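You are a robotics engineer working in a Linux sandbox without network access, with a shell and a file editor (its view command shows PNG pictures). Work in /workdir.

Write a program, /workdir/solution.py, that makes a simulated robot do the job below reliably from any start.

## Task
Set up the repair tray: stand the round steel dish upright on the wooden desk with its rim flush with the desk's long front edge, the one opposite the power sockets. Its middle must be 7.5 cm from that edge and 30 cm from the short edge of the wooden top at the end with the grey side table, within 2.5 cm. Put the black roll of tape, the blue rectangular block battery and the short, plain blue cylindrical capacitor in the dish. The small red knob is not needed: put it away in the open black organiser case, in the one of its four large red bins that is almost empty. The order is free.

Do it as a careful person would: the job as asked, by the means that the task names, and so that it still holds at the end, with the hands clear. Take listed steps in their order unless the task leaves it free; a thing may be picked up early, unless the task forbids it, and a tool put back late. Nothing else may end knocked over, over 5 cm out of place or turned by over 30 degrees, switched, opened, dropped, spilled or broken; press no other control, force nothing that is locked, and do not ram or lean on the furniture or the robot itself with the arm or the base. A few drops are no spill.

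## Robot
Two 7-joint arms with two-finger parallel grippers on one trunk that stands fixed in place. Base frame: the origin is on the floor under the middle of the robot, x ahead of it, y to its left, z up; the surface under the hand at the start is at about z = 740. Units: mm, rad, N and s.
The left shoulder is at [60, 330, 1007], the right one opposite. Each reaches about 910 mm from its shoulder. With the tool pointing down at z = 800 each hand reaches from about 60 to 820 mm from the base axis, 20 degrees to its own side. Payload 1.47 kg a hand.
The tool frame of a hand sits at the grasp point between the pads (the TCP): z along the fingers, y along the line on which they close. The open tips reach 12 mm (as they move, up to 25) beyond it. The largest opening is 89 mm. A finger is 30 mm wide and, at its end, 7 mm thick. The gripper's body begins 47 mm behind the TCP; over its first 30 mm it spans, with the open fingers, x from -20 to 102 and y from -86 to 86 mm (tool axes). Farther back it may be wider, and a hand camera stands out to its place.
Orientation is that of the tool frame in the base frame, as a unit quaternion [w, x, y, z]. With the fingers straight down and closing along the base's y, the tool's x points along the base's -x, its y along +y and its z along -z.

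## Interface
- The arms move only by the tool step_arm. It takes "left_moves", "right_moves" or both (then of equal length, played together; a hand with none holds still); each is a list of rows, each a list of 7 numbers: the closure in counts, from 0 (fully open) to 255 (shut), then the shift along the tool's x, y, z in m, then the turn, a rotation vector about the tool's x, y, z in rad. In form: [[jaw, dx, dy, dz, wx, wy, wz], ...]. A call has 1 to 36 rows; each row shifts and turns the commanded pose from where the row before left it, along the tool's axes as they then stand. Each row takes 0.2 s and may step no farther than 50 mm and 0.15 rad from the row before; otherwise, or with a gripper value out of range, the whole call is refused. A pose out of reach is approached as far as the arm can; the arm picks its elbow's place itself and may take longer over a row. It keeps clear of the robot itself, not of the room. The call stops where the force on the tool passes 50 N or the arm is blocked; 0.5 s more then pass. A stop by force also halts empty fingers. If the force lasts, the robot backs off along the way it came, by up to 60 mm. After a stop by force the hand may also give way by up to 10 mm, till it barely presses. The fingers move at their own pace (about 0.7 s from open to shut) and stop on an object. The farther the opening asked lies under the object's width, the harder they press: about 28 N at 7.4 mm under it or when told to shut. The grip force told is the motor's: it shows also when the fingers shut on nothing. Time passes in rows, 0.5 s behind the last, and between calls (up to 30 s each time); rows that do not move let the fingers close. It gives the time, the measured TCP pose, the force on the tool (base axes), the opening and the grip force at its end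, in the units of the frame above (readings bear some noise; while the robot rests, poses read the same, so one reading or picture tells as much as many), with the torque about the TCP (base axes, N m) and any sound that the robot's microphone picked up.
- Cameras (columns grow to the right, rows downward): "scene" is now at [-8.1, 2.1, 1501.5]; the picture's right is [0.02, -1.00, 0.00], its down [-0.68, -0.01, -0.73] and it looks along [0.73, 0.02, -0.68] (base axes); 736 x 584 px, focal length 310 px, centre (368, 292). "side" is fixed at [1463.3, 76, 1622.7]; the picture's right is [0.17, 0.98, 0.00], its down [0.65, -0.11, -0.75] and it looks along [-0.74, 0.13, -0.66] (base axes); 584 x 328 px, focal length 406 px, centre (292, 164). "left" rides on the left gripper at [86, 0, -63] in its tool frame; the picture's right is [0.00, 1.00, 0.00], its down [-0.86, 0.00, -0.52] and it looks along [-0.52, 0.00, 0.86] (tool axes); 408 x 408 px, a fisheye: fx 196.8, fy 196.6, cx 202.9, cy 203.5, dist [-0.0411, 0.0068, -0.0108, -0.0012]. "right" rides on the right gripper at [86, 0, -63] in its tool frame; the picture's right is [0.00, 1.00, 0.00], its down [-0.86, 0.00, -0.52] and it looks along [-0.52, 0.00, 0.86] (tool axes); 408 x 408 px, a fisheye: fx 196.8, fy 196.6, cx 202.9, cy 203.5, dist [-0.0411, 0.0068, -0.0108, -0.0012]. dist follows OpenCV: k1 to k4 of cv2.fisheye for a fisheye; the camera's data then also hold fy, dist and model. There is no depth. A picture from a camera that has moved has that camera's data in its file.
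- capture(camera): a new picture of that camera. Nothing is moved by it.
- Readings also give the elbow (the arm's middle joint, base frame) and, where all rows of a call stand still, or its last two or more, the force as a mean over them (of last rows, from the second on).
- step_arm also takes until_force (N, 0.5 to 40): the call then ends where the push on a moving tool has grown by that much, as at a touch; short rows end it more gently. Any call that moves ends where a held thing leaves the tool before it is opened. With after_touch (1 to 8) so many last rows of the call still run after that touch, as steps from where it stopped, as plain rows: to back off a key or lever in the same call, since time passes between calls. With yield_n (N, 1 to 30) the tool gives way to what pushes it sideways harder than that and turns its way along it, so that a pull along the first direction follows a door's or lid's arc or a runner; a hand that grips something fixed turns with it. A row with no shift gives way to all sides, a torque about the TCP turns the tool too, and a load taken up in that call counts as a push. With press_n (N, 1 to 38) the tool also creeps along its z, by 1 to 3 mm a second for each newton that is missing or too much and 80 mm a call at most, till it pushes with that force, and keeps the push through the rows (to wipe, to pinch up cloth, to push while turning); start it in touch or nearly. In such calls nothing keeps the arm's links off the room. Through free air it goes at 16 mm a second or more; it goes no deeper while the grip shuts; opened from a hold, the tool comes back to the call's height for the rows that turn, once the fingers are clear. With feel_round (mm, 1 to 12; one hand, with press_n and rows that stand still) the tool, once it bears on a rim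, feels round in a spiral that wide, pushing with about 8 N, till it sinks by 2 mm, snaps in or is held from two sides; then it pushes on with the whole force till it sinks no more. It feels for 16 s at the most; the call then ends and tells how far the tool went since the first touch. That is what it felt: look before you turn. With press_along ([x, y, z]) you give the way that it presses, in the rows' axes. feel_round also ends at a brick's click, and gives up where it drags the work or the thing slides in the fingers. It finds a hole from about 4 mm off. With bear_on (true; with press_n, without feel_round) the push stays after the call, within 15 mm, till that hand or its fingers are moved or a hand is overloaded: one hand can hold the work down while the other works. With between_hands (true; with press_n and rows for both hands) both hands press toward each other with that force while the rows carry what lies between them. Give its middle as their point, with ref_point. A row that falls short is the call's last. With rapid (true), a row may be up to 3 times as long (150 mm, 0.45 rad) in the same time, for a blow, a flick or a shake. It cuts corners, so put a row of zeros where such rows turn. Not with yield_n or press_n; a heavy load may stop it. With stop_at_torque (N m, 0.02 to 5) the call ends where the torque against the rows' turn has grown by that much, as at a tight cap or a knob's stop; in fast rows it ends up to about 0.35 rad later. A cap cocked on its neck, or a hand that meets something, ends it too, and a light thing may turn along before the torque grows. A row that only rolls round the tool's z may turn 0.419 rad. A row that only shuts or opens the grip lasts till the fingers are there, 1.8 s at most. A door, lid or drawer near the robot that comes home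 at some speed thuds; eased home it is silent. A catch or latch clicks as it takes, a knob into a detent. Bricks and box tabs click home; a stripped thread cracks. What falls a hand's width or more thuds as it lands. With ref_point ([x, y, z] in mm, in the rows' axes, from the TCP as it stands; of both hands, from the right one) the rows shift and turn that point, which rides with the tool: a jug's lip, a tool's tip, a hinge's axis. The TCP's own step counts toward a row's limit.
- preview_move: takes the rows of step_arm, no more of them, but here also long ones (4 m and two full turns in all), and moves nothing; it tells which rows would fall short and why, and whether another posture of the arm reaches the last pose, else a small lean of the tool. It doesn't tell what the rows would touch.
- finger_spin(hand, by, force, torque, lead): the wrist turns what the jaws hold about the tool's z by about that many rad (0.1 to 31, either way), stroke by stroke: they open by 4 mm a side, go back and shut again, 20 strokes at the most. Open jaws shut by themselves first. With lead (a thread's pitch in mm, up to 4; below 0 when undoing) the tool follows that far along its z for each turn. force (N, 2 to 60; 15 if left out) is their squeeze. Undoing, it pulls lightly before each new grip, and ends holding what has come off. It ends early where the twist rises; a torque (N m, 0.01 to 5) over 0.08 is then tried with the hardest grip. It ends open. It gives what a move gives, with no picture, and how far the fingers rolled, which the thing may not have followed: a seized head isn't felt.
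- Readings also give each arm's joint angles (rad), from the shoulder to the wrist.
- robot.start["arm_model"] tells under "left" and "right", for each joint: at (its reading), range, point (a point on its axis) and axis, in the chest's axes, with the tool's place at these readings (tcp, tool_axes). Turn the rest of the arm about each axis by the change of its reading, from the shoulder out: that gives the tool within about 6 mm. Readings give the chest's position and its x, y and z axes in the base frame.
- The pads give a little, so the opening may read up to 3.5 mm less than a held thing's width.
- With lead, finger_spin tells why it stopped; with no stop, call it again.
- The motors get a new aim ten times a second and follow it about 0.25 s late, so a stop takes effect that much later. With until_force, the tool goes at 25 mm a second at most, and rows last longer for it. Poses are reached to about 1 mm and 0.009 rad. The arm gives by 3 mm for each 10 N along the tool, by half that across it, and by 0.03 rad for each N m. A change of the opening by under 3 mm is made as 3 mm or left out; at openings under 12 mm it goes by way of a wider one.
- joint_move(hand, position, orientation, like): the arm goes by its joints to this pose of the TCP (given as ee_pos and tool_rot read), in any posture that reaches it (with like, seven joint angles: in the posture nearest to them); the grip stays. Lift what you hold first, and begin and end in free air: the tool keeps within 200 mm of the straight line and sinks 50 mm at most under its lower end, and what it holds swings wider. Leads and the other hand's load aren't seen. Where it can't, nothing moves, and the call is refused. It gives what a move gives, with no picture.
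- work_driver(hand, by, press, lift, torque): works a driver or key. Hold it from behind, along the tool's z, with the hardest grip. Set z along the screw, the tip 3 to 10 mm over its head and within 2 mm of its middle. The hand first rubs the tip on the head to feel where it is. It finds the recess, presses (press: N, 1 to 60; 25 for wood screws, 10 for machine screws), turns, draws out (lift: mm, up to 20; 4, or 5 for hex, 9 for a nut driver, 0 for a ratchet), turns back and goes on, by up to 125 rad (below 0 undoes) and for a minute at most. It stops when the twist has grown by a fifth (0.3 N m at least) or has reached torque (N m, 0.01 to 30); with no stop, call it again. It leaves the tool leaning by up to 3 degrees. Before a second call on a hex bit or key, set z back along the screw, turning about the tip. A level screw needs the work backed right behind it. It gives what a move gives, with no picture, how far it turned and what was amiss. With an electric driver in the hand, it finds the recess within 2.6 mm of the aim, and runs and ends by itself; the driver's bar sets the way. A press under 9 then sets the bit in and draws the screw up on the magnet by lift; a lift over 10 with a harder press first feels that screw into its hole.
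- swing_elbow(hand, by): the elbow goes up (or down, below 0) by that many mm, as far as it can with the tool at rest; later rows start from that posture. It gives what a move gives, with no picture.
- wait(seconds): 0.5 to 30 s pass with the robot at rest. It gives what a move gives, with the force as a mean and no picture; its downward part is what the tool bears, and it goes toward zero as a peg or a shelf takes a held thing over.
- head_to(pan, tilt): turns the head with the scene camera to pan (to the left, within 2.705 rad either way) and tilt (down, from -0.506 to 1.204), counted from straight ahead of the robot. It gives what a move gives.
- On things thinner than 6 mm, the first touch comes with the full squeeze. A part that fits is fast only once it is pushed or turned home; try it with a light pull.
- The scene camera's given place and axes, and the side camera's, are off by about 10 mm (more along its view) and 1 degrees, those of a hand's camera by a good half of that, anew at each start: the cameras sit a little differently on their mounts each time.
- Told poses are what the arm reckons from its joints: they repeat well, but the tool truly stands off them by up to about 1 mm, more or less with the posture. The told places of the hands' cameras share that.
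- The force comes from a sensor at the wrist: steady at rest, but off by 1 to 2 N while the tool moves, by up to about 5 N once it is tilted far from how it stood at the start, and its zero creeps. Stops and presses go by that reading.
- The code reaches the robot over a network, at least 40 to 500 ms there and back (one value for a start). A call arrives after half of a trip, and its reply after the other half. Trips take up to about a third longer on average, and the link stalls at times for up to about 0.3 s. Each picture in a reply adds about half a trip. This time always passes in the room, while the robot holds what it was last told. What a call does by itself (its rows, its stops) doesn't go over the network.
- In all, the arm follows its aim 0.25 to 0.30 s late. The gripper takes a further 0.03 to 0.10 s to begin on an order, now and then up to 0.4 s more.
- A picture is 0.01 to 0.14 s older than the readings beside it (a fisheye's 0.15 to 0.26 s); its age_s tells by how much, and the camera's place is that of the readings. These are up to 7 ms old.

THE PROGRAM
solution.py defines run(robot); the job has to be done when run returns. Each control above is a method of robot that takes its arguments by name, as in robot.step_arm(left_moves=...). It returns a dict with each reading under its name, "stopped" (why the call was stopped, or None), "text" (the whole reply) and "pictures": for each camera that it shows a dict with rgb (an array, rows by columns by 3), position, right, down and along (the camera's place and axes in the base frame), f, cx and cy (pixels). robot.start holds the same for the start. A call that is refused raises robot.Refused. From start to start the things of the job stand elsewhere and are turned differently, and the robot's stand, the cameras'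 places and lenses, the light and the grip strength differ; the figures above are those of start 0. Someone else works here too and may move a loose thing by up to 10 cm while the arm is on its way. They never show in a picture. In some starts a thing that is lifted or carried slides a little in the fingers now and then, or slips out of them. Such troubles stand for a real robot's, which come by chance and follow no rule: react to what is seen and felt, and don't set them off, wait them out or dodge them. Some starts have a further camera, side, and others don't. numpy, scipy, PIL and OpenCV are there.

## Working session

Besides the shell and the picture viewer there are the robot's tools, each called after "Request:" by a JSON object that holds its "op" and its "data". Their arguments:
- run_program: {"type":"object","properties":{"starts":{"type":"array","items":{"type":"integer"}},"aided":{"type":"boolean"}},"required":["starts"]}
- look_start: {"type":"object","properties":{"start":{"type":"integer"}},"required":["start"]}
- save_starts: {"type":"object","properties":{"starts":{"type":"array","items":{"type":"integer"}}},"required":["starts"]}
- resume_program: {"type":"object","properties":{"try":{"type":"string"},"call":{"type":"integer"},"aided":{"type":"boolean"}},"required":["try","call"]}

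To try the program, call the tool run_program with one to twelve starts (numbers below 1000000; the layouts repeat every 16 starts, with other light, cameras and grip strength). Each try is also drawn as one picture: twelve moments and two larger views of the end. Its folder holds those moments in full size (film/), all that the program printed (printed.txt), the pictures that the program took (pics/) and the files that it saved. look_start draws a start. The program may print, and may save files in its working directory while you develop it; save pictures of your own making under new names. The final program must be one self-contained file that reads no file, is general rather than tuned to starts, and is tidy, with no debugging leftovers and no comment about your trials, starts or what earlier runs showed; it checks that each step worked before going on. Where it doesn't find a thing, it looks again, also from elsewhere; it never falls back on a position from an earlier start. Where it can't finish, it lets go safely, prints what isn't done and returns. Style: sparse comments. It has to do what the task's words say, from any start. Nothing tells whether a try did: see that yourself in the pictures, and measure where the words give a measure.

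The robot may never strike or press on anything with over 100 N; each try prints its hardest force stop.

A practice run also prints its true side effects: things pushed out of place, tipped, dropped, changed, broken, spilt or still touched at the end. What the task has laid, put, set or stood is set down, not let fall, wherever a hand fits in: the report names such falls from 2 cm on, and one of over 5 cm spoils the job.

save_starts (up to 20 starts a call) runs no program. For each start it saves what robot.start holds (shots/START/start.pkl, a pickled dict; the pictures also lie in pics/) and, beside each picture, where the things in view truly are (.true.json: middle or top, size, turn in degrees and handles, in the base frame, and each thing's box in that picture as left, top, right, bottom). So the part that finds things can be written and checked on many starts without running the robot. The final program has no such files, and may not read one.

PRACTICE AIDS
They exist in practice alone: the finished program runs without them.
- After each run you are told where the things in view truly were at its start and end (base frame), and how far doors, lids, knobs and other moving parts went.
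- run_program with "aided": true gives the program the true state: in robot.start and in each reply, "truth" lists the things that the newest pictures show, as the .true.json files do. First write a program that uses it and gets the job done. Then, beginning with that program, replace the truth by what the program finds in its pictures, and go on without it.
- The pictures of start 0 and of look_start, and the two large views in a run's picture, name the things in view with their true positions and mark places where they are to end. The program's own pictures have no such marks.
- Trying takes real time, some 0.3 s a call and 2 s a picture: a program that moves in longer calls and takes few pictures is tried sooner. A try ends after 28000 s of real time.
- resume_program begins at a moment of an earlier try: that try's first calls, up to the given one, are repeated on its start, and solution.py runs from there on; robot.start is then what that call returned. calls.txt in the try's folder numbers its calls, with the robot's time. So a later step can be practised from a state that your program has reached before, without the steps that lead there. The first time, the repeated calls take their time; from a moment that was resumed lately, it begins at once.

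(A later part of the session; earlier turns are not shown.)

```bash
cd /workdir; ls; cat build.sh; wc -l src/*.py; cat src/a_vision.py
```

```text
build.sh
cam0.py
cams.py
chk.py
core.py
crop.py
ed.py
ev.py
fixes.pkl
mont.py
pics
runs
sheet.py
shots
solution.py
src
start0
t_all.py
t_cal.py
t_det.py
t_dish.py
tab.py
v1.py
v2.py
v3.py
v4.py
v5.py
v6.py
view
#!/bin/bash
cd /workdir; cat src/a_vision.py src/b_things.py src/c_arm.py src/d_job.py > core.py
cp core.py solution.py; [ "$1" = dev ] && { echo "_DROPS=${2:-0}" >> solution.py; cat src/z_dev.py >> solution.py; }; python3 -c "import solution"; wc -l core.py
  213 src/a_vision.py
  347 src/b_things.py
  145 src/c_arm.py
  610 src/d_job.py
   71 src/z_dev.py
 1386 total
"""Sets up the repair tray: dish to the desk's front edge, tape, battery and capacitor into it, knob into its bin."""
from collections import Counter
from copy import copy
from dataclasses import dataclass, replace
from functools import partial

import cv2
import numpy as np
from scipy import ndimage
from scipy.optimize import least_squares, minimize
from scipy.spatial.transform import Rotation

PI = np.pi


def heading(angle):
    return np.array([np.cos(angle), np.sin(angle)])


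def turn2(angle):
    c, s = np.cos(angle), np.sin(angle)
    return np.array([[c, -s], [s, c]])


def at_height(xy, z):
    xy = np.asarray(xy, float)
    return np.concatenate([xy, np.full(xy.shape[:-1] + (1,), float(z))], -1)


def blur(image, sigma):
    return cv2.GaussianBlur(np.asarray(image, np.float32), (0, 0), sigma)


def ramp(value, low, high):
    return np.clip((value - low) / (high - low), 0, 1)


def disc(radius):
    return cv2.getStructuringElement(cv2.MORPH_ELLIPSE, (2 * int(radius) + 1,) * 2)


def opened(mask, radius):
    return cv2.morphologyEx(mask.astype(np.uint8), cv2.MORPH_OPEN, disc(radius)) > 0


def closed(image, radius):
    return cv2.morphologyEx(np.asarray(image, np.float32), cv2.MORPH_CLOSE, disc(radius))


def grown(mask, radius):
    return cv2.dilate(mask.astype(np.uint8), disc(radius)) > 0


def shrunk(mask, radius):
    return cv2.erode(mask.astype(np.uint8), disc(radius)) > 0


def grid(low, high, step=1.0):
    axes = [np.arange(a, b, step) for a, b in zip(low, high)]
    return np.stack(np.meshgrid(*axes, indexing="ij"), -1)


# ---------------------------------------------------------------- pictures

class View:
    """A picture with its camera; `fix` is the error of the camera's mount (shift, turn) in its own axes."""

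    def __init__(self, picture, fix=np.zeros(6)):
        self.rgb = np.asarray(picture["rgb"])
        self.told_axes = np.array([picture["right"], picture["down"], picture["along"]], float).T
        self.told_place = np.array(picture["position"], float)
        self.lens = picture["dist"] if picture.get("model") == "fisheye" else None
        self.focal = np.array([picture["f"], picture.get("fy", picture["f"])])
        self.centre = np.array([picture["cx"], picture["cy"]])
        self.correct(fix)
        rows, columns = np.indices(self.rgb.shape[:2])
        self.valid = np.ones(rows.shape, bool)
        if self.lens is not None:
            self.valid = np.hypot(columns - self.centre[0], rows - self.centre[1]) < 0.487 * len(rows)
            self.valid &= rows < self.centre[1] + 0.42 * self.focal[1]
        self.read_colours()

    def correct(self, fix):
        self.place = self.told_place + self.told_axes @ fix[:3]
        self.axes = self.told_axes @ Rotation.from_rotvec(fix[3:]).as_matrix()

    def read_colours(self):
        """Colour channels are taken relative to the desk's wood, which removes the camera's colour cast."""
        r, g, b = np.moveaxis(np.log(blur(self.rgb, 0.6) + 6), -1, 0)
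        warm, pink, self.light = r - b, r + b - 2 * g, (r + g + b) / 3
        likely = self.valid & (warm - 2 * pink > 0.45) & (warm < 0.85) & (abs(pink + 0.14) < 0.14) & (self.light > 4.2)
        tone = (0.55, -0.14, 4.85)
        if likely.sum() > 800:
            tone = [np.median(channel[likely]) for channel in (warm, pink, self.light)]
        self.warm, self.pink, self.light = warm - tone[0], pink - tone[1], self.light - tone[2]
        self.wood = (ramp(self.warm - self.pink, -0.38, -0.18) * ramp(abs(self.pink), 0.22, 0.14)
                     * ramp(self.warm, 0.7, 0.5) * ramp(self.light, -1.6, -1.2) * self.valid)
        self.green = ramp(self.pink, -0.1, -0.25)
        self.plain = (1 - self.green) * ramp(self.pink, 0.9, 0.7)
        self.deep_blue = closed(ramp(-self.warm, 0.8, 1.05) * self.plain, 6)
        self.red = ramp(self.pink, 0.2, 0.45) * ramp(self.warm, -0.4, -0.2)

    def bend(self, angle):
        k, a = self.lens, angle * angle
        return angle * (1 + a * (k[0] + a * (k[1] + a * (k[2] + a * k[3]))))

    def project(self, points):
        q = (points - self.place) @ self.axes
        if self.lens is None:
            return q[..., :2] / np.maximum(q[..., 2:], 1.0) * self.focal + self.centre
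        off = np.hypot(q[..., 0], q[..., 1]) + 1e-9
        angle = np.minimum(np.arctan2(off, q[..., 2]), 1.35)
        return q[..., :2] * (self.bend(angle) / off)[..., None] * self.focal + self.centre

    def on_plane(self, pixels, z):
        m = (np.asarray(pixels, float) - self.centre) / self.focal
        if self.lens is None:
            rays = at_height(m, 1)
        else:
            off = np.hypot(m[..., 0], m[..., 1]) + 1e-9
            table = np.linspace(0, 1.35, 400)
            angle = np.interp(off, self.bend(table), table)
            rays = np.concatenate([m * (np.sin(angle) / off)[..., None], np.cos(angle)[..., None]], -1)
        rays = rays @ self.axes.T
        return self.place[:2] + rays[..., :2] * (z - self.place[2]) / np.minimum(rays[..., 2:], -1e-3)

    def sample(self, channel, points):
        """The channel's values where these points of the room appear."""
        pixels = np.moveaxis(self.project(points), -1, 0)[::-1]
        return ndimage.map_coordinates(np.asarray(channel, np.float32), pixels, order=1)

    def sees(self, points):
        return self.sample(self.valid, points) > 0.99

    def outline(self, solids):
        """The pixels covered by convex solids, each given by its corners."""
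        mask = np.zeros(self.valid.shape, np.uint8)
        steps = np.linspace(0, 1, 8, endpoint=False)[:, None]
        for corners in solids:
            q = (corners - self.place) @ self.axes
            hull = corners[cv2.convexHull(np.float32(q[:, :2] / np.maximum(q[:, 2:], 1)), returnPoints=False)[:, 0]]
            border = hull[:, None] + steps * (np.roll(hull, -1, 0) - hull)[:, None]
            cv2.fillPoly(mask, [np.rint(self.project(border.reshape(-1, 3))).astype(np.int32)], 1)
        return mask > 0

    def without(self, solids):
        """The same view, with what these solids cover counted as unseen."""
        view = copy(self)
        view.valid = self.valid & ~grown(self.outline(solids), 2)
        view.wood = self.wood * view.valid
        return view


def wood_grain(view, points):
    wood = shrunk(view.sample(view.wood, points) > 0.9, 4).astype(np.float32)
    light = view.sample(view.light, points) * wood
    fine, coarse = (blur(light, s) / (blur(wood, s) + 1e-6) for s in (1.0, 4.0))
    return np.clip(fine - coarse, -0.04, 0.04) * wood, wood


def match_grain(a, b, points, reach, half=32):
    """Patches of wood found again in a second view: where they lie in each, and how sharply the match is pinned."""
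    (grain_a, wood_a), (grain_b, wood_b) = a, b
    pad = half + reach
    for i in range(pad, len(points) - pad, half):
        for j in range(pad, points.shape[1] - pad, half):
            patch = np.s_[i - half:i + half + 1, j - half:j + half + 1]
            if (wood_a[patch] * wood_b[patch]).mean() < 0.6:
                continue
            window = grain_b[i - pad:i + pad + 1, j - pad:j + pad + 1]
            score = cv2.matchTemplate(window, grain_a[patch], cv2.TM_CCORR_NORMED)
            r, c = np.unravel_index(score.argmax(), score.shape)
            if score[r, c] < 0.45 or not (1 < r < 2 * reach - 1 and 1 < c < 2 * reach - 1):
                continue
            s = score[r - 2:r + 3:2, c - 2:c + 3:2]
            slope = np.array([s[2, 1] - s[0, 1], s[1, 2] - s[1, 0]]) / 4
            cross = (s[2, 2] + s[0, 0] - s[0, 2] - s[2, 0]) / 4
            curve = -np.array([[s[2, 1] + s[0, 1] - 2 * s[1, 1], cross], [cross, s[1, 2] + s[1, 0] - 2 * s[1, 1]]]) / 4
            values, vectors = np.linalg.eigh(curve)
            if values[0] > 1e-4:
                shift = np.array([r, c]) - reach + np.clip(np.linalg.solve(curve, slope), -1, 1)
                yield points[i, j], points[i, j] + [*shift, 0], np.sqrt(values / 0.03)[:, None] * vectors.T


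def calibrate(views, low, high, z):
    """The mount error of a hand camera that makes its views of the desk's grain agree, or None."""
    points = at_height(grid(low, high), z)
    spread = np.array([6, 6, 6, 0.012, 0.012, 0.012])
    fix, errors = np.zeros(6), []
    for reach, tolerance in ((30, 1.5), (10, 0.7), (5, 0.4)):
        for view in views:
            view.correct(fix)
        grains = [wood_grain(view, points) for view in views]
        pairs = []
        for i, a in enumerate(views):
            for j, b in enumerate(views[:i]):
                found = list(match_grain(grains[i], grains[j], points, reach))
                if found:
                    in_a, in_b, weight = map(np.array, zip(*found))
                    pairs.append((a, a.project(in_a), b, b.project(in_b), weight))
        if not pairs:
            return None

        def misfit(x):
            for view in views:
                view.correct(x * spread)
            gaps = [np.einsum("nij,nj->ni", w, a.on_plane(pa, z) - b.on_plane(pb, z)) for a, pa, b, pb, w in pairs]
            return np.concatenate([np.concatenate(gaps).ravel(), 0.25 * tolerance * x])

        x = least_squares(misfit, fix / spread, loss="soft_l1", f_scale=tolerance).x
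        x = least_squares(misfit, x, loss="cauchy", f_scale=tolerance).x
        fix, errors = x * spread, np.linalg.norm(misfit(x)[:-6].reshape(-1, 2), axis=1)
    return fix if np.sum(errors < 1.0) >= 20 else None
```

```bash
cd /workdir; cat src/b_things.py
```

```text
# ---------------------------------------------------------------- things

DISH_RADIUS, DISH_HEIGHT, DISH_FLOOR_RADIUS, DISH_FLOOR = 74.0, 42.0, 62.0, 14.0
BIN_HALF, BIN_RIM, BIN_FLOOR = np.array([40.0, 53.0]), 48.0, 4.0


def circle(radius, count=24):
    return radius * heading(np.arange(count) * 2 * PI / count).T


def block(length, width, height):
    return np.array([[x * length / 2, y * width / 2, z * height] for x in (-1, 1) for y in (-1, 1) for z in (0, 1)])


def drum(radius, low, high):
    return np.vstack([at_height(circle(radius), low), at_height(circle(radius), high)])


def roller(radius, start, end, axis_height):
    return drum(radius, start, end)[:, ::-1] + [0, 0, axis_height]


@dataclass(frozen=True)
class Shape:
    """One way in which a thing can rest. A grip is (turn from the thing's x axis to the tool's, width)."""
    label: str
    solids: tuple
    half: tuple
    height: float
    grips: tuple
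    round: bool = False
    odds: float = 1.0


SHAPES = {
    "dish": [Shape("upright", (np.vstack([drum(62, 12, 13), drum(75, 40, 42)]),), (75, 75), 42, (), True)],
    "tape": [Shape("flat", (drum(31, 0, 19),), (31, 31), 19, ((0, 62),), True),
             Shape("on edge", (roller(31, -9.5, 9.5, 31),), (9.5, 31), 62, ((PI / 2, 19),))],
    "battery": [Shape("standing", (block(25.5, 16.5, 45.5),), (13, 9), 48, ((0, 17.5), (PI / 2, 26))),
                Shape("flat", (block(45, 25.5, 17),), (26, 13), 17.5, ((0, 26), (PI / 2, 48)), odds=0.92),
                Shape("on edge", (block(45, 16.5, 26),), (26, 9), 26, ((0, 17.5), (PI / 2, 48)), odds=0.92)],
    "capacitor": [Shape("lying", (roller(8, -13, 13, 8),), (24, 8), 16, ((0, 16),)),
                  Shape("standing", (drum(8, 0, 26),), (8, 8), 38, ((0, 16),), True, 0.85)],
    "knob": [Shape("skirt up", (drum(7.5, 0, 14), drum(10, 14, 17)), (10, 10), 17, ((0, 20),), True),
             Shape("skirt down", (drum(7.5, 3, 17), drum(10, 0, 3)), (10, 10), 17, ((0, 15),), True, 0.95),
             Shape("lying", (roller(7.5, -8.5, 5.5, 8.5), roller(10, 5.5, 8.5, 10)), (10, 10), 20, ((0, 20),), odds=0.9)],
}
COLOUR_SHARE = {"battery": 0.2, "capacitor": 0.5, "knob": 0.7}
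LEAST_QUALITY = {"battery": 0.5, "capacitor": 0.5, "knob": 0.62}


@dataclass
class Thing:
    name: str
    shape: Shape
    xy: np.ndarray
    yaw: float
    base: float
    quality: float = 1.0
    score: float = 0.0

    def solids(self):
        return [np.c_[s[:, :2] @ turn2(self.yaw).T + self.xy, s[:, 2] + self.base] for s in self.shape.solids]

    def points(self):
        """Points on its top, as an obstacle."""
        if self.name == "dish":
            rings = ((75, 42), (71, 42), (67, 30), (63, 18))
            return np.vstack([at_height(circle(r, 90) + self.xy, self.base + z) for r, z in rings])
        half = np.array(self.shape.half, float)
        if self.shape.round:
            flat = np.vstack([circle(half[0] * k, 12 + int(1.5 * half[0] * k)) for k in (1, 0.7, 0.35)])
        else:
            flat = np.stack(np.meshgrid(*[np.linspace(-h, h, int(h / 2) + 2) for h in half]), -1).reshape(-1, 2)
        return at_height(flat @ turn2(self.yaw).T + self.xy, self.base + self.shape.height)


@dataclass
class Desk:
    """Its frame starts at the front corner by the side table: u leads away from the front edge, v along it."""
    corner: np.ndarray
    angle: float
    z: float

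    def place(self, uv):
        return self.corner + np.asarray(uv, float) @ turn2(self.angle).T

    def local(self, xy):
        return (xy - self.corner) @ turn2(self.angle)

    def holds(self, xy, margin=0.0):
        return (self.local(xy) > margin).all(-1)

    def pixels(self, view, margin=3.0):
        """Where the view looks at the top or at something in front of it."""
        return self.holds(view.on_plane(np.moveaxis(np.indices(view.valid.shape)[::-1], 0, -1), self.z), margin)


def find_desk(views, z, witnesses):
    """The desk, from the two straight borders of the largest area that so many views show as wood."""
    points = at_height(grid((100, -600), (900, 900), 2), z)
    wood = np.sum([view.sample(view.wood, points) > 0.5 for view in views], 0) >= witnesses
    seen = shrunk(np.sum([view.sees(points) for view in views], 0) >= witnesses, 5)
    labels, count = ndimage.label(opened(wood, 4))
    if count == 0:
        return None
    wood = labels == 1 + np.bincount(labels.ravel())[1:].argmax()
    columns, rows = np.flatnonzero(wood.any(0)), np.flatnonzero(wood.any(1))
    borders = [(wood.argmax(0)[columns], columns), (rows, wood.argmax(1)[rows])]
    borders = [points[cells][seen[cells], :2] - 1 for cells in borders]
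    if min(map(len, borders)) < 50:
        return None

    def straight_part(border, direction):
        offsets = np.sort(border @ direction)
        counts = np.searchsorted(offsets, offsets + 4) - np.arange(len(offsets))
        first = counts.argmax()
        return counts[first], offsets[first:first + counts[first]].mean()

    angles = np.radians(np.arange(-30, 30, 0.2))
    lines = np.array([[straight_part(b, heading(a + k * PI / 2)) for k, b in enumerate(borders)] for a in angles])
    best = ndimage.gaussian_filter1d(lines[..., 0].sum(1), 2).argmax()
    if lines[best, :, 0].min() < 50:
        return None
    return Desk(turn2(angles[best]) @ lines[best, :, 1], angles[best], z)


def find_ring(view, channel, usable, low, high, z, radii, full, step=2.0, least_seen=0.67):
    """The middle of the circle on which `channel` is most surely higher at radii[0] than at radii[1].

    Returns it with the share of the circle that shows this contrast."""
    pad = int(max(radii) / step) + 1
    points = at_height(grid(np.array(low) - pad * step, np.array(high) + pad * step, step), z)
    values, seen = view.sample(channel, points), view.sample(usable, points) > 0.99
    rows, columns = values.shape[0] - 2 * pad, values.shape[1] - 2 * pad
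    votes, counted = np.zeros((2, rows, columns))
    for direction in circle(1 / step, 36):
        a, b = (np.s_[i:i + rows, j:j + columns] for i, j in (np.rint(direction * r).astype(int) + pad for r in radii))
        both = seen[a] & seen[b]
        votes += ramp(values[a] - values[b], 0.2 * full, full) * both
        counted += both
    share = blur(votes / np.maximum(counted, 36 * least_seen), 0.8)
    i, j = np.unravel_index(share.argmax(), share.shape)
    return points[i + pad, j + pad, :2], share[i, j]


def sharpen_ring(view, channel, xy, z, radii, full):
    rings = np.array([circle(r, 120) for r in radii])

    def contrast(centre):
        points = at_height(rings + centre, z)
        a, b = view.sample(channel, points)
        return -np.mean(np.clip(a - b, 0, 1.5 * full) * seen)

    seen = shrunk(view.sees(at_height(rings + xy, z)), 3).all(0)
    return minimize(contrast, xy, method="Nelder-Mead",
                    options={"initial_simplex": xy + circle(2, 3), "xatol": 0.1, "fatol": 1e-4}).x


def find_dish(view, desk, low, high, least_seen=0.6):
    """The dish, by its rim: grey steel inside, wood outside."""
    z, channel, usable = desk.z + DISH_HEIGHT - 1, view.warm - view.pink, view.valid & desk.pixels(view)
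    xy, share = find_ring(view, channel, usable, low, high, z, (DISH_RADIUS + 4, DISH_RADIUS - 4), 0.3, 2.0, least_seen)
    if share < 0.65 or not desk.holds(xy):
        return None
    xy = sharpen_ring(view, channel, xy, z, (DISH_RADIUS + 2.5, DISH_RADIUS - 2.5), 0.3)
    return Thing("dish", SHAPES["dish"][0], xy, 0.0, desk.z, share)


def find_tape(view, base, low, high):
    """A roll that lies flat, by its pale card core inside the black ring."""
    shape = SHAPES["tape"][0]
    z, channel = base + shape.height, view.light + view.warm
    xy, share = find_ring(view, channel, view.valid, low, high, z, (18.3, 25), 0.7, step=1.5)
    xy = sharpen_ring(view, channel, xy, z, (18.3, 22.5), 1.0)
    ring = at_height(circle(25.5, 36) + xy, z)
    black = (view.sample(view.light, ring) < -0.3) & (view.sample(view.warm, ring) < -0.15)
    if share < 0.7 or black.sum() < 0.8 * view.sees(ring).sum():
        return None
    return Thing("tape", shape, xy, 0.0, base, share)


@dataclass
class Cues:
    """Per pixel: support for a thing being there (-1 to 1), its own colour, and what must not border on it."""
    support: np.ndarray
    colour: np.ndarray
    foreign: np.ndarray

    def without(self, mask):
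        return Cues(np.where(mask, np.minimum(self.support, -0.2), self.support), self.colour * ~mask,
                    self.foreign * ~mask)


class Outline:
    """Fits the outline of a thing that rests at height `base` to the cues around a seed."""

    HALF, STEP = 75.0, 0.75

    def __init__(self, view, cues, seed, base):
        self.eye, self.base, self.seed, self.origin = view.place, base, seed, seed - self.HALF
        points = at_height(grid(self.origin, seed + self.HALF, self.STEP), base)
        self.seen = view.sees(points)
        self.support = blur(view.sample(cues.support, points) * self.seen, 1.3)
        self.colour, self.foreign = view.sample(cues.colour, points), view.sample(cues.foreign, points)

    def draw(self, thing):
        mask = np.zeros(self.support.shape, np.uint8)
        for corners in thing.solids():
            spread = (self.eye[2] - self.base) / (self.eye[2] - corners[:, 2:])
            cells = (self.eye[:2] + (corners[:, :2] - self.eye[:2]) * spread - self.origin) / self.STEP
            cv2.fillConvexPoly(mask, cv2.convexHull(np.rint(cells[:, ::-1] * 16).astype(np.int32)), 1, cv2.LINE_8, 4)
        return mask

    def fit(self, name, shape):
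        def posed(x):
            return Thing(name, shape, x[:2], x[2] / 15, self.base)

        def cost(x):
            mask = self.draw(posed(x))
            return -cv2.mean(self.support, mask)[0] * cv2.countNonZero(mask)

        feet = [self.seed + (self.eye[:2] - self.seed) * k * shape.height / (self.eye[2] - self.base) for k in (0.5, 1)]
        yaws = [0] if shape.round else np.arange(6) * PI / (3 if name == "knob" else 6)
        results = []
        for yaw in yaws:
            x = min((np.array([*(foot + shift), 15 * yaw]) for foot in feet for shift in [0, *circle(7, 6)]), key=cost)
            simplex = x + np.vstack([np.zeros(3), 3 * np.eye(3)])
            results.append(minimize(cost, x, method="Nelder-Mead",
                                    options={"initial_simplex": simplex, "xatol": 0.2, "fatol": 2.0, "maxfev": 100}))
        thing = posed(min(results, key=lambda result: result.fun).x)
        mask = self.draw(thing)
        inside = (mask > 0) & self.seen
        around = (cv2.dilate(mask, disc(9)) > cv2.dilate(mask, disc(3))) & self.seen
        if inside.sum() <= 0.75 * mask.sum() or not around.any():
            thing.quality = 0.0
            return thing
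        coloured = min(1.0, self.colour[inside].mean() / COLOUR_SHARE[name])
        thing.quality = coloured * ramp(self.support[inside], -0.5, 0.3).mean() - self.foreign[around].mean()
        thing.score = thing.quality ** 3 * inside.sum() * shape.odds
        return thing


def find_solid(view, name, cues, base, low, high, allowed):
    """The best allowed fit of a thing, resting at height `base`, to any compact blob of its colour."""
    radius, longest = (5, 70) if name == "knob" else (3, 130)
    blobs = view.sample(cues.colour * view.valid, at_height(grid(low, high), base)) > 0.5
    blobs = opened(closed(blobs, 2), radius)
    _, _, stats, middles = cv2.connectedComponentsWithStats(blobs.astype(np.uint8))
    outlines = [Outline(view, cues, low + middle[::-1], base)
                for middle, box in zip(middles[1:], stats[1:]) if np.hypot(*box[2:4]) < longest]
    fits = [outline.fit(name, shape) for outline in outlines for shape in SHAPES[name]]
    return max((thing for thing in fits if thing.quality > LEAST_QUALITY[name] and allowed(thing)),
               key=lambda thing: thing.score, default=None)


def cues_on_wood(view, bare):
    """The battery's sides look dull, not blue; against bare wood that counts for it as well."""
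    blue = np.where(bare, ramp(-view.warm, 0.5, 0.75), ramp(-view.warm, 0.65, 0.85)) * view.plain
    tint = np.maximum(ramp(-view.warm, 0.2, 0.45), ramp(-view.warm, 0.03, 0.2) * ramp(view.light, -0.3, -0.6))
    dull = closed(tint * view.plain * (1 - view.red), 2)
    support = blue + (1 - blue) * (dull * np.where(bare, 1.7, 0.95 * ramp(view.light, -0.1, -0.6)) - 1)
    foreign = np.where(bare, (1 - view.wood) * (1 - view.red) + view.green, blue)
    return {"battery": Cues(support, blue, foreign), "capacitor": Cues(support, view.deep_blue, foreign),
            "knob": Cues(2 * view.red - 1, view.red, np.where(bare, 1 - view.wood, view.red) + view.green)}


def cues_on_steel(view, dish):
    """Highlights on the steel are brighter than the things, and their mirror images in the wall are darker."""
    steel = np.median(view.warm[view.outline(dish.solids())])
    lit = ramp(view.light, -1.1, -0.8)
    blue = closed(ramp(steel - view.warm - np.maximum(view.light - 0.3, 0), 0.15, 0.3) * view.plain * lit, 5)
    support = 2 * blue - lit
    return {"battery": Cues(support, blue, blue), "capacitor": Cues(support, view.deep_blue * lit, blue),
            "knob": Cues(2 * view.red * lit - 1, view.red * lit, view.red * lit)}


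def solids_of(things):
    return [solid for thing in things if thing for solid in thing.solids()]


def dish_space(dish):
    """The dish with the room that its contents may take."""
    return dish.solids() + [drum(55, 40, 64) + [*dish.xy, dish.base]] if dish else []


def find_on_desk(view, desk, low, high, known_dish=None):
    """The things of the job that stand on the desk between two corners, as far as the view shows them."""
    dish = find_dish(view, desk, low, high)
    view = view.without(dish_space(dish or known_dish))

    def allowed(thing):
        return desk.holds(thing.xy, -5) and np.linalg.norm(thing.xy - view.place[:2]) < 1.2 * (view.place[2] - desk.z)

    tape = find_tape(view, desk.z, low, high)
    tape = tape if tape and allowed(tape) else None
    bare = desk.pixels(view) & ~grown(view.outline(solids_of([tape])), 2)
    cues = cues_on_wood(view, bare)

    def find(name, beside=None):
        left = cues[name].without(grown(view.outline(solids_of([beside])), 2) | ~desk.pixels(view, -50))
        return find_solid(view, name, left, desk.z, low, high, allowed)

    battery, capacitor = find("battery"), find("capacitor")
    blues = max([battery, find("capacitor", battery)], [capacitor, find("battery", capacitor)],
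                key=lambda pair: sum(thing.score for thing in pair if thing))
    return {thing.name: thing for thing in (dish, tape, *blues, find("knob")) if thing}


def find_in_dish(view, dish, name, others, near=None):
    """A thing in the dish, beside the others that are known to be there, and close to a place if one is given."""
    floor = dish.base + DISH_FLOOR
    if name == "tape":
        return find_tape(view, floor, dish.xy - 50, dish.xy + 50)

    def allowed(thing):
        reach = np.linalg.norm(np.vstack(thing.solids())[:, :2] - dish.xy, axis=1).max()
        return reach < DISH_FLOOR_RADIUS + 7 and (near is None or np.linalg.norm(thing.xy - near) < 25)

    elsewhere = ~view.outline(dish_space(dish)) | grown(view.outline(solids_of(others)), 2)
    return find_solid(view, name, cues_on_steel(view, dish)[name].without(elsewhere), floor, dish.xy - 100, dish.xy + 100, allowed)


def find_bin(view, desk, low, high):
    """The large bin that shows the most bare red, between two corners in the desk's frame: middle, turn, red share."""
    best = None
    for angle in np.radians([-8, -4, 0, 4, 8]):
        middle = (np.array(low) + high) / 2
        places = desk.place(middle + (grid(low, high) - middle) @ turn2(angle).T)
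        points = at_height(places, desk.z + BIN_RIM)
        red = view.sample(view.red * ramp(view.warm, 0.1, 0.4) * view.valid, points)
        shine = view.sample(np.log(view.rgb[..., 0] + 6.0), points)
        ridge = np.clip(blur(shine, 1) - blur(shine, 3.5), -0.15, 0.15) / 0.15
        size = (2 * BIN_HALF).astype(int) + 1
        inner, frame = np.zeros((2, *size), np.float32)
        inner[3:-3, 3:-3] = 1
        cv2.rectangle(frame, (1, 1), (size[1] - 2, size[0] - 2), 1)
        share, seen, rim = (cv2.filter2D(m, -1, k / k.sum(), borderType=cv2.BORDER_CONSTANT)
                            for m, k in ((red, inner), (view.sample(view.valid, points), inner), (ridge * red, frame)))
        share /= np.maximum(seen, 0.7)
        score = share + 0.3 * rim
        cell = np.unravel_index(score.argmax(), score.shape)
        if best is None or score[cell] > best[0]:
            best = score[cell], places[cell], desk.angle + angle, share[cell]
    return best[1:] if best[3] > 0.75 else None
```

```bash
cd /workdir; cat src/c_arm.py; cat src/z_dev.py
```

```text
# ---------------------------------------------------------------- arms

FULL_OPENING = 88.8
CAMERA_OUT, CAMERA_BACK = 86.0, 63.0


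class Trouble(Exception):
    """A step did not work out."""


def tip_length(opening):
    """How far the fingertips reach beyond the TCP."""
    return np.interp(opening, [0, 16, 30, 47, 68, 89], [24.5, 25.1, 24.9, 23.2, 19.1, 12.3])


def pose(xy, z, yaw, lean=(0, 0)):
    """A tool pointing down, its x axis (the camera's side) along `yaw`, then leant by a level rotation vector."""
    return np.array([*xy, z, yaw, *lean], float)


def frame_of(p):
    return Rotation.from_rotvec([p[4], p[5], 0]) * Rotation.from_euler("xz", [PI, p[3]])


def backed_off(p, distance):
    return p - np.r_[frame_of(p).apply([0, 0, distance]), 0, 0, 0]


def hand_boxes(width, opening, tip):
    """The room that the hand takes between two openings: rows of middle (x, y), half size (x, y), rounding, bottom."""
    boxes = [[41, 0, 61, 86, 0, tip + 58]]
    for thickness, half_width, rise in ((7, 15, 0), (12, 15, 17), (20, 17, 38), (36, 17, 52)):
        inner, outer = width / 2, opening / 2 + thickness
        boxes += [[0, side * (inner + outer) / 2, half_width, (outer - inner) / 2, 0, tip + rise] for side in (-1, 1)]
    return np.array(boxes, float)


def clearance(boxes, xy, yaw, obstacles):
    """The least distance from the boxes, at this place and turn, to the obstacles' top points."""
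    near = obstacles[np.linalg.norm(obstacles[:, :2] - xy, axis=1) < 140]
    if len(near) == 0:
        return 50.0
    local = (near[:, :2] - xy) @ turn2(yaw)
    outside = abs(local[:, None] - boxes[:, :2]) - boxes[:, 2:4]
    across = np.linalg.norm(np.maximum(outside, 0), axis=2) + np.minimum(outside.max(2), 0) - boxes[:, 4]
    above = boxes[:, 5] - near[:, 2:]
    return min(50.0, np.where(above > 0, np.hypot(np.maximum(across, 0), above), across).min())


class Arm:
    def __init__(self, robot, readings, name):
        self.robot, self.readings, self.name = robot, readings, name
        self.side = 1 if name == "left" else -1
        self.shoulder = np.add(readings["chest position"], readings["arm_model"][name]["point"][0])
        self.jaw = 0
        self.fix = np.zeros(6)

    def call(self, control, **arguments):
        try:
            reply = getattr(self.robot, control)(**arguments)
        except self.robot.Refused as refusal:
            raise Trouble(f"{control} was refused: {refusal}") from None
        self.readings.update(reply)
        return reply

    @property
    def opening(self):
        return self.readings[f"{self.name}_opening"]

    def bearing(self, xy):
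        """The yaw at which the wrist's last joint is in the middle of its range."""
        return np.arctan2(xy[1] - self.shoulder[1], xy[0] - self.shoulder[0])

    def here(self):
        position = self.readings[f"{self.name}_ee_pos"]
        frame = Rotation.from_quat(np.roll(self.readings[f"{self.name}_tool_rot"], -1))
        lean = np.cross([0, 0, -1], frame.apply([0, 0, 1]))
        lean /= np.sinc(np.arcsin(min(1.0, np.linalg.norm(lean))) / PI)
        x_axis = (Rotation.from_rotvec(-lean) * frame).apply([1, 0, 0])
        expected = self.bearing(position) + self.side * self.readings[f"{self.name}_joint angles"][6]
        yaw = expected + (np.arctan2(x_axis[1], x_axis[0]) - expected + PI) % (2 * PI) - PI
        return pose(position[:2], position[2], yaw, lean[:2])

    def spare_reach(self, p):
        """How far within its comfortable reach a pose lies, in mm."""
        wrist = p[:3] - frame_of(p).apply([0, 0, 247]) - self.shoulder
        out = np.hypot(*wrist[:2])
        return min(643 - np.hypot(out - 76, wrist[2]), out - 200, 100 * (2.4 - abs(p[3] - self.bearing(p))))

    def is_at(self, goal, distance, angle):
        miss = self.here() - goal
        return np.linalg.norm(miss[:3]) < distance and np.linalg.norm(miss[3:]) < angle

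    def try_move(self, *goals, step=40.0, guard=None):
        """Goes through the poses in straight lines. Returns why it ended early, or None."""
        path = [self.here()]
        for goal in goals:
            change = goal - path[-1]
            turning = abs(change[3]) + np.linalg.norm(change[4:])
            count = int(np.ceil(max(np.linalg.norm(change[:3]) / step, turning / 0.14, 1)))
            path += list(np.linspace(path[-1], goal, count + 1)[1:])
        options = {"until_force": guard} if guard else {}
        for first in range(0, len(path) - 1, 36):
            part, rows = path[first:first + 37], []
            for a, b in zip(part, part[1:]):
                back = frame_of(a).inv()
                rows.append([self.jaw, *(back.apply(b[:3] - a[:3]) / 1000).tolist(), *(back * frame_of(b)).as_rotvec().tolist()])
            stopped = self.call("step_arm", **{f"{self.name}_moves": rows}, **options)["stopped"]
            if stopped or not self.is_at(part[-1], 10, 0.1):
                return stopped or "out of reach"
        return None

    def move(self, *goals, step=40.0, guard=None):
        stopped = self.try_move(*goals, step=step, guard=guard)
        if not stopped and not self.is_at(goals[-1], 3, 0.04):
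            stopped = self.try_move(goals[-1], step=step, guard=guard)
        if stopped:
            raise Trouble(f"{self.name} arm: {stopped}")

    def travel(self, goal, height):
        """Goes to a pose with the empty hand, crossing no lower than `height`."""
        start = self.here()
        goals = [pose(p[:2], height, p[3], p[4:]) for p in (start, goal) if p[2] < height - 2]
        self.move(*goals, goal)

    def set_opening(self, opening):
        """Takes effect with the next move."""
        self.jaw = int(np.clip(round((FULL_OPENING - opening) / 0.348), 0, 255))

    def work_fingers(self, opening):
        self.set_opening(opening)
        self.call("step_arm", **{f"{self.name}_moves": [[self.jaw, 0, 0, 0, 0, 0, 0]] * 3})

    def look(self, held=None):
        """A picture from the hand's camera, with the fingers and the held thing masked."""
        self.call("wait", seconds=0.5)
        view = View(self.call("capture", camera=self.name)["pictures"][self.name], self.fix)
        here, half, tip = self.here(), self.opening / 2, tip_length(self.opening)
        fingers = [np.array([[x, side * (half + y), tip - z] for x in (-18, 18) for y, z in profile])
                   for profile in (((-2, -2), (9, -2), (15, 17), (15, 45), (-2, 45)), ((-2, 36), (21, 36), (45, 62), (-2, 62)))
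                   for side in (-1, 1)]
        solids = [frame_of(here).apply(corners) + here[:3] for corners in fingers]
        return view.without(solids + (held.solids() if held else []))


# DEV SHIM
import pickle as _pk, traceback as _tb
_N={'dish':'steel parts dish','tape':'insulating tape','battery':'block battery','capacitor':'large capacitor','knob':'spare knob'}
_S=dict(truth={},log=[],shots=[],n=0,job=None)
def _log(*a): _S['log'].append(' '.join(str(x) for x in a))
def _f(x): return ','.join('%.0f'%v for v in x)
def _err(t):
    if t is None: return 'None'
    g=_S['truth'].get(_N[t.name]);s=f"{t.name[:4]}{'' if t.shape is SHAPES[t.name][0] else '('+t.shape.label+')'}@{_f(t.xy)},{t.base:.0f} q{t.quality:.2f}"
    if g is None: return s
    d=t.xy-g['centre'][:2];a=np.radians(g['yaw'])
    if t.name=='capacitor':
        a+=PI/2;d=d@turn2(a);d[0]=abs(d[0])-6
    return s+' e%.1f'%np.linalg.norm(d)+('' if t.shape.round else '/%.0fdeg'%((np.degrees(t.yaw-a)+90)%180-90))
_call=Arm.call
def _gremlin(self,k):
    j=_S['job'];rows=k.get(self.name+'_moves')
    if not(_DROPS and rows and j.held and len(rows)>3 and 'until_force' not in k and self.jaw==255): return
    who=[f.name for f in _tb.extract_stack()];name=j.held.thing.name
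    if 'put_in_dish' not in who or 'set_down' in who or _S['drops'][name]>=_DROPS: return
    _S['drops'][name]+=1
    at=max(1,len(rows)-int(_S['rng'].integers(2,6)))
    for r in rows[at:]: r[0]=int(max(0,(88.8-j.held.width-25)/0.348))
    rows+=[[rows[-1][0],0,0,0,0,0,0]]*2+[[255,0,0,0,0,0,0]]*5
    _log('!!DROP',name,at,len(rows)-7)
def _c(self,control,**k):
    _gremlin(self,k)
    r=_call(self,control,**k);_S['n']+=1;h=self.name
    ch=''
    for t in r.get('truth') or []:
        o=_S['truth'].get(t['name'])
        if t['name'] in _N.values() and o and (np.abs(np.subtract(o['centre'],t['centre'])).max()>1.5 or abs(o.get('tilt',0)-t.get('tilt',0))>2): ch+=f" [{t['name'].split()[-1]} {_f(t['centre'])} t{t.get('tilt')}]"
        _S['truth'][t['name']]=t
    if control=='capture':
        j=_S['job']
        _S['shots'].append(dict(n=_S['n'],hand=h,pic=r['pictures'][k['camera']],fix=self.fix.copy(),truth=r.get('truth'),readings={a:b for a,b in self.readings.items() if a not in('pictures','truth','text','arm_model')},
          desk=j.desk and (j.desk.corner.copy(),j.desk.angle,j.desk.z),held=j.held and j.held.thing.name,who=[f.name for f in _tb.extract_stack()[-7:-2]]))
        _log(f"  #{_S['n']} pic{ch}")
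    elif control!='wait' or ch:
        p=self.here();_log(f"  #{_S['n']} {r['time_s']}s {h[0]} {_f(p[:3])} y{p[3]:.2f} o{self.opening} F{r[h+'_contact_force']} {(r['stopped'] or '')[:90]}{ch}"+(' SOUND '+str({a:b for a,b in r.items() if 'sound' in a or 'hear' in a or 'micro' in a}) if any('sound' in a or 'hear' in a or 'micro' in a for a in r) else ''))
    return r
Arm.call=_c
def _wrap(owner,name,show,before=False):
    f=getattr(owner,name) if owner else globals()[name]
    def g(*a,**k):
        if before: _log('>',name,show(a))
        try: r=f(*a,**k)
        except Trouble as e: _log('!',name,e); raise
        if not before: _log(' ',name,show(r))
        return r
    setattr(owner,name,g) if owner else globals().__setitem__(name,g)
_wrap(None,'find_in_dish',_err)
_wrap(None,'find_on_desk',lambda r:' | '.join(_err(t) for t in r.values()))
_wrap(None,'calibrate',lambda r:r is not None and (np.round(r[:3],1),np.round(np.degrees(r[3:]),2)))
_wrap(None,'find_desk',lambda r:r and (np.round(r.corner,1),round(np.degrees(r.angle),2),round(r.z,1)))
_wrap(None,'find_bin',lambda r:r and (np.round(r[0],1),round(float(r[1]),2),round(float(r[2]),2)))
_wrap(Job,'see_dish',lambda r:(_f(r),_err(_S['job'].things['dish'])))
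_wrap(Job,'plan_in_dish',lambda r:(_f(r[0]-_S['job'].things['dish'].xy),round(r[1],2)))
_wrap(Job,'pick',lambda g:f"{g.arm.name} {g.thing.name} w{g.width} o{g.opening} room{g.room:.1f}")
for _n in('survey','move_dish','shift_dish_from','stow_knob','put_in_dish','pass_on','let_go'): _wrap(Job,_n,lambda a:[x for x in a if isinstance(x,str)],True)
_init=Job.__init__
def _i(self,robot): _init(self,robot);_S['job']=self
Job.__init__=_i
_run=run
def run(robot):
    _S.update(truth={t['name']:t for t in robot.start.get('truth') or []},log=[],shots=[],n=0,drops=Counter(),rng=np.random.default_rng(int(robot.start['pictures']['left']['rgb'].sum())))
    try: _run(robot)
    finally:
        open('log.txt','w').write('\n'.join(_S['log'])+'\n');_pk.dump(_S['shots'],open('shots.pkl','wb'))
```

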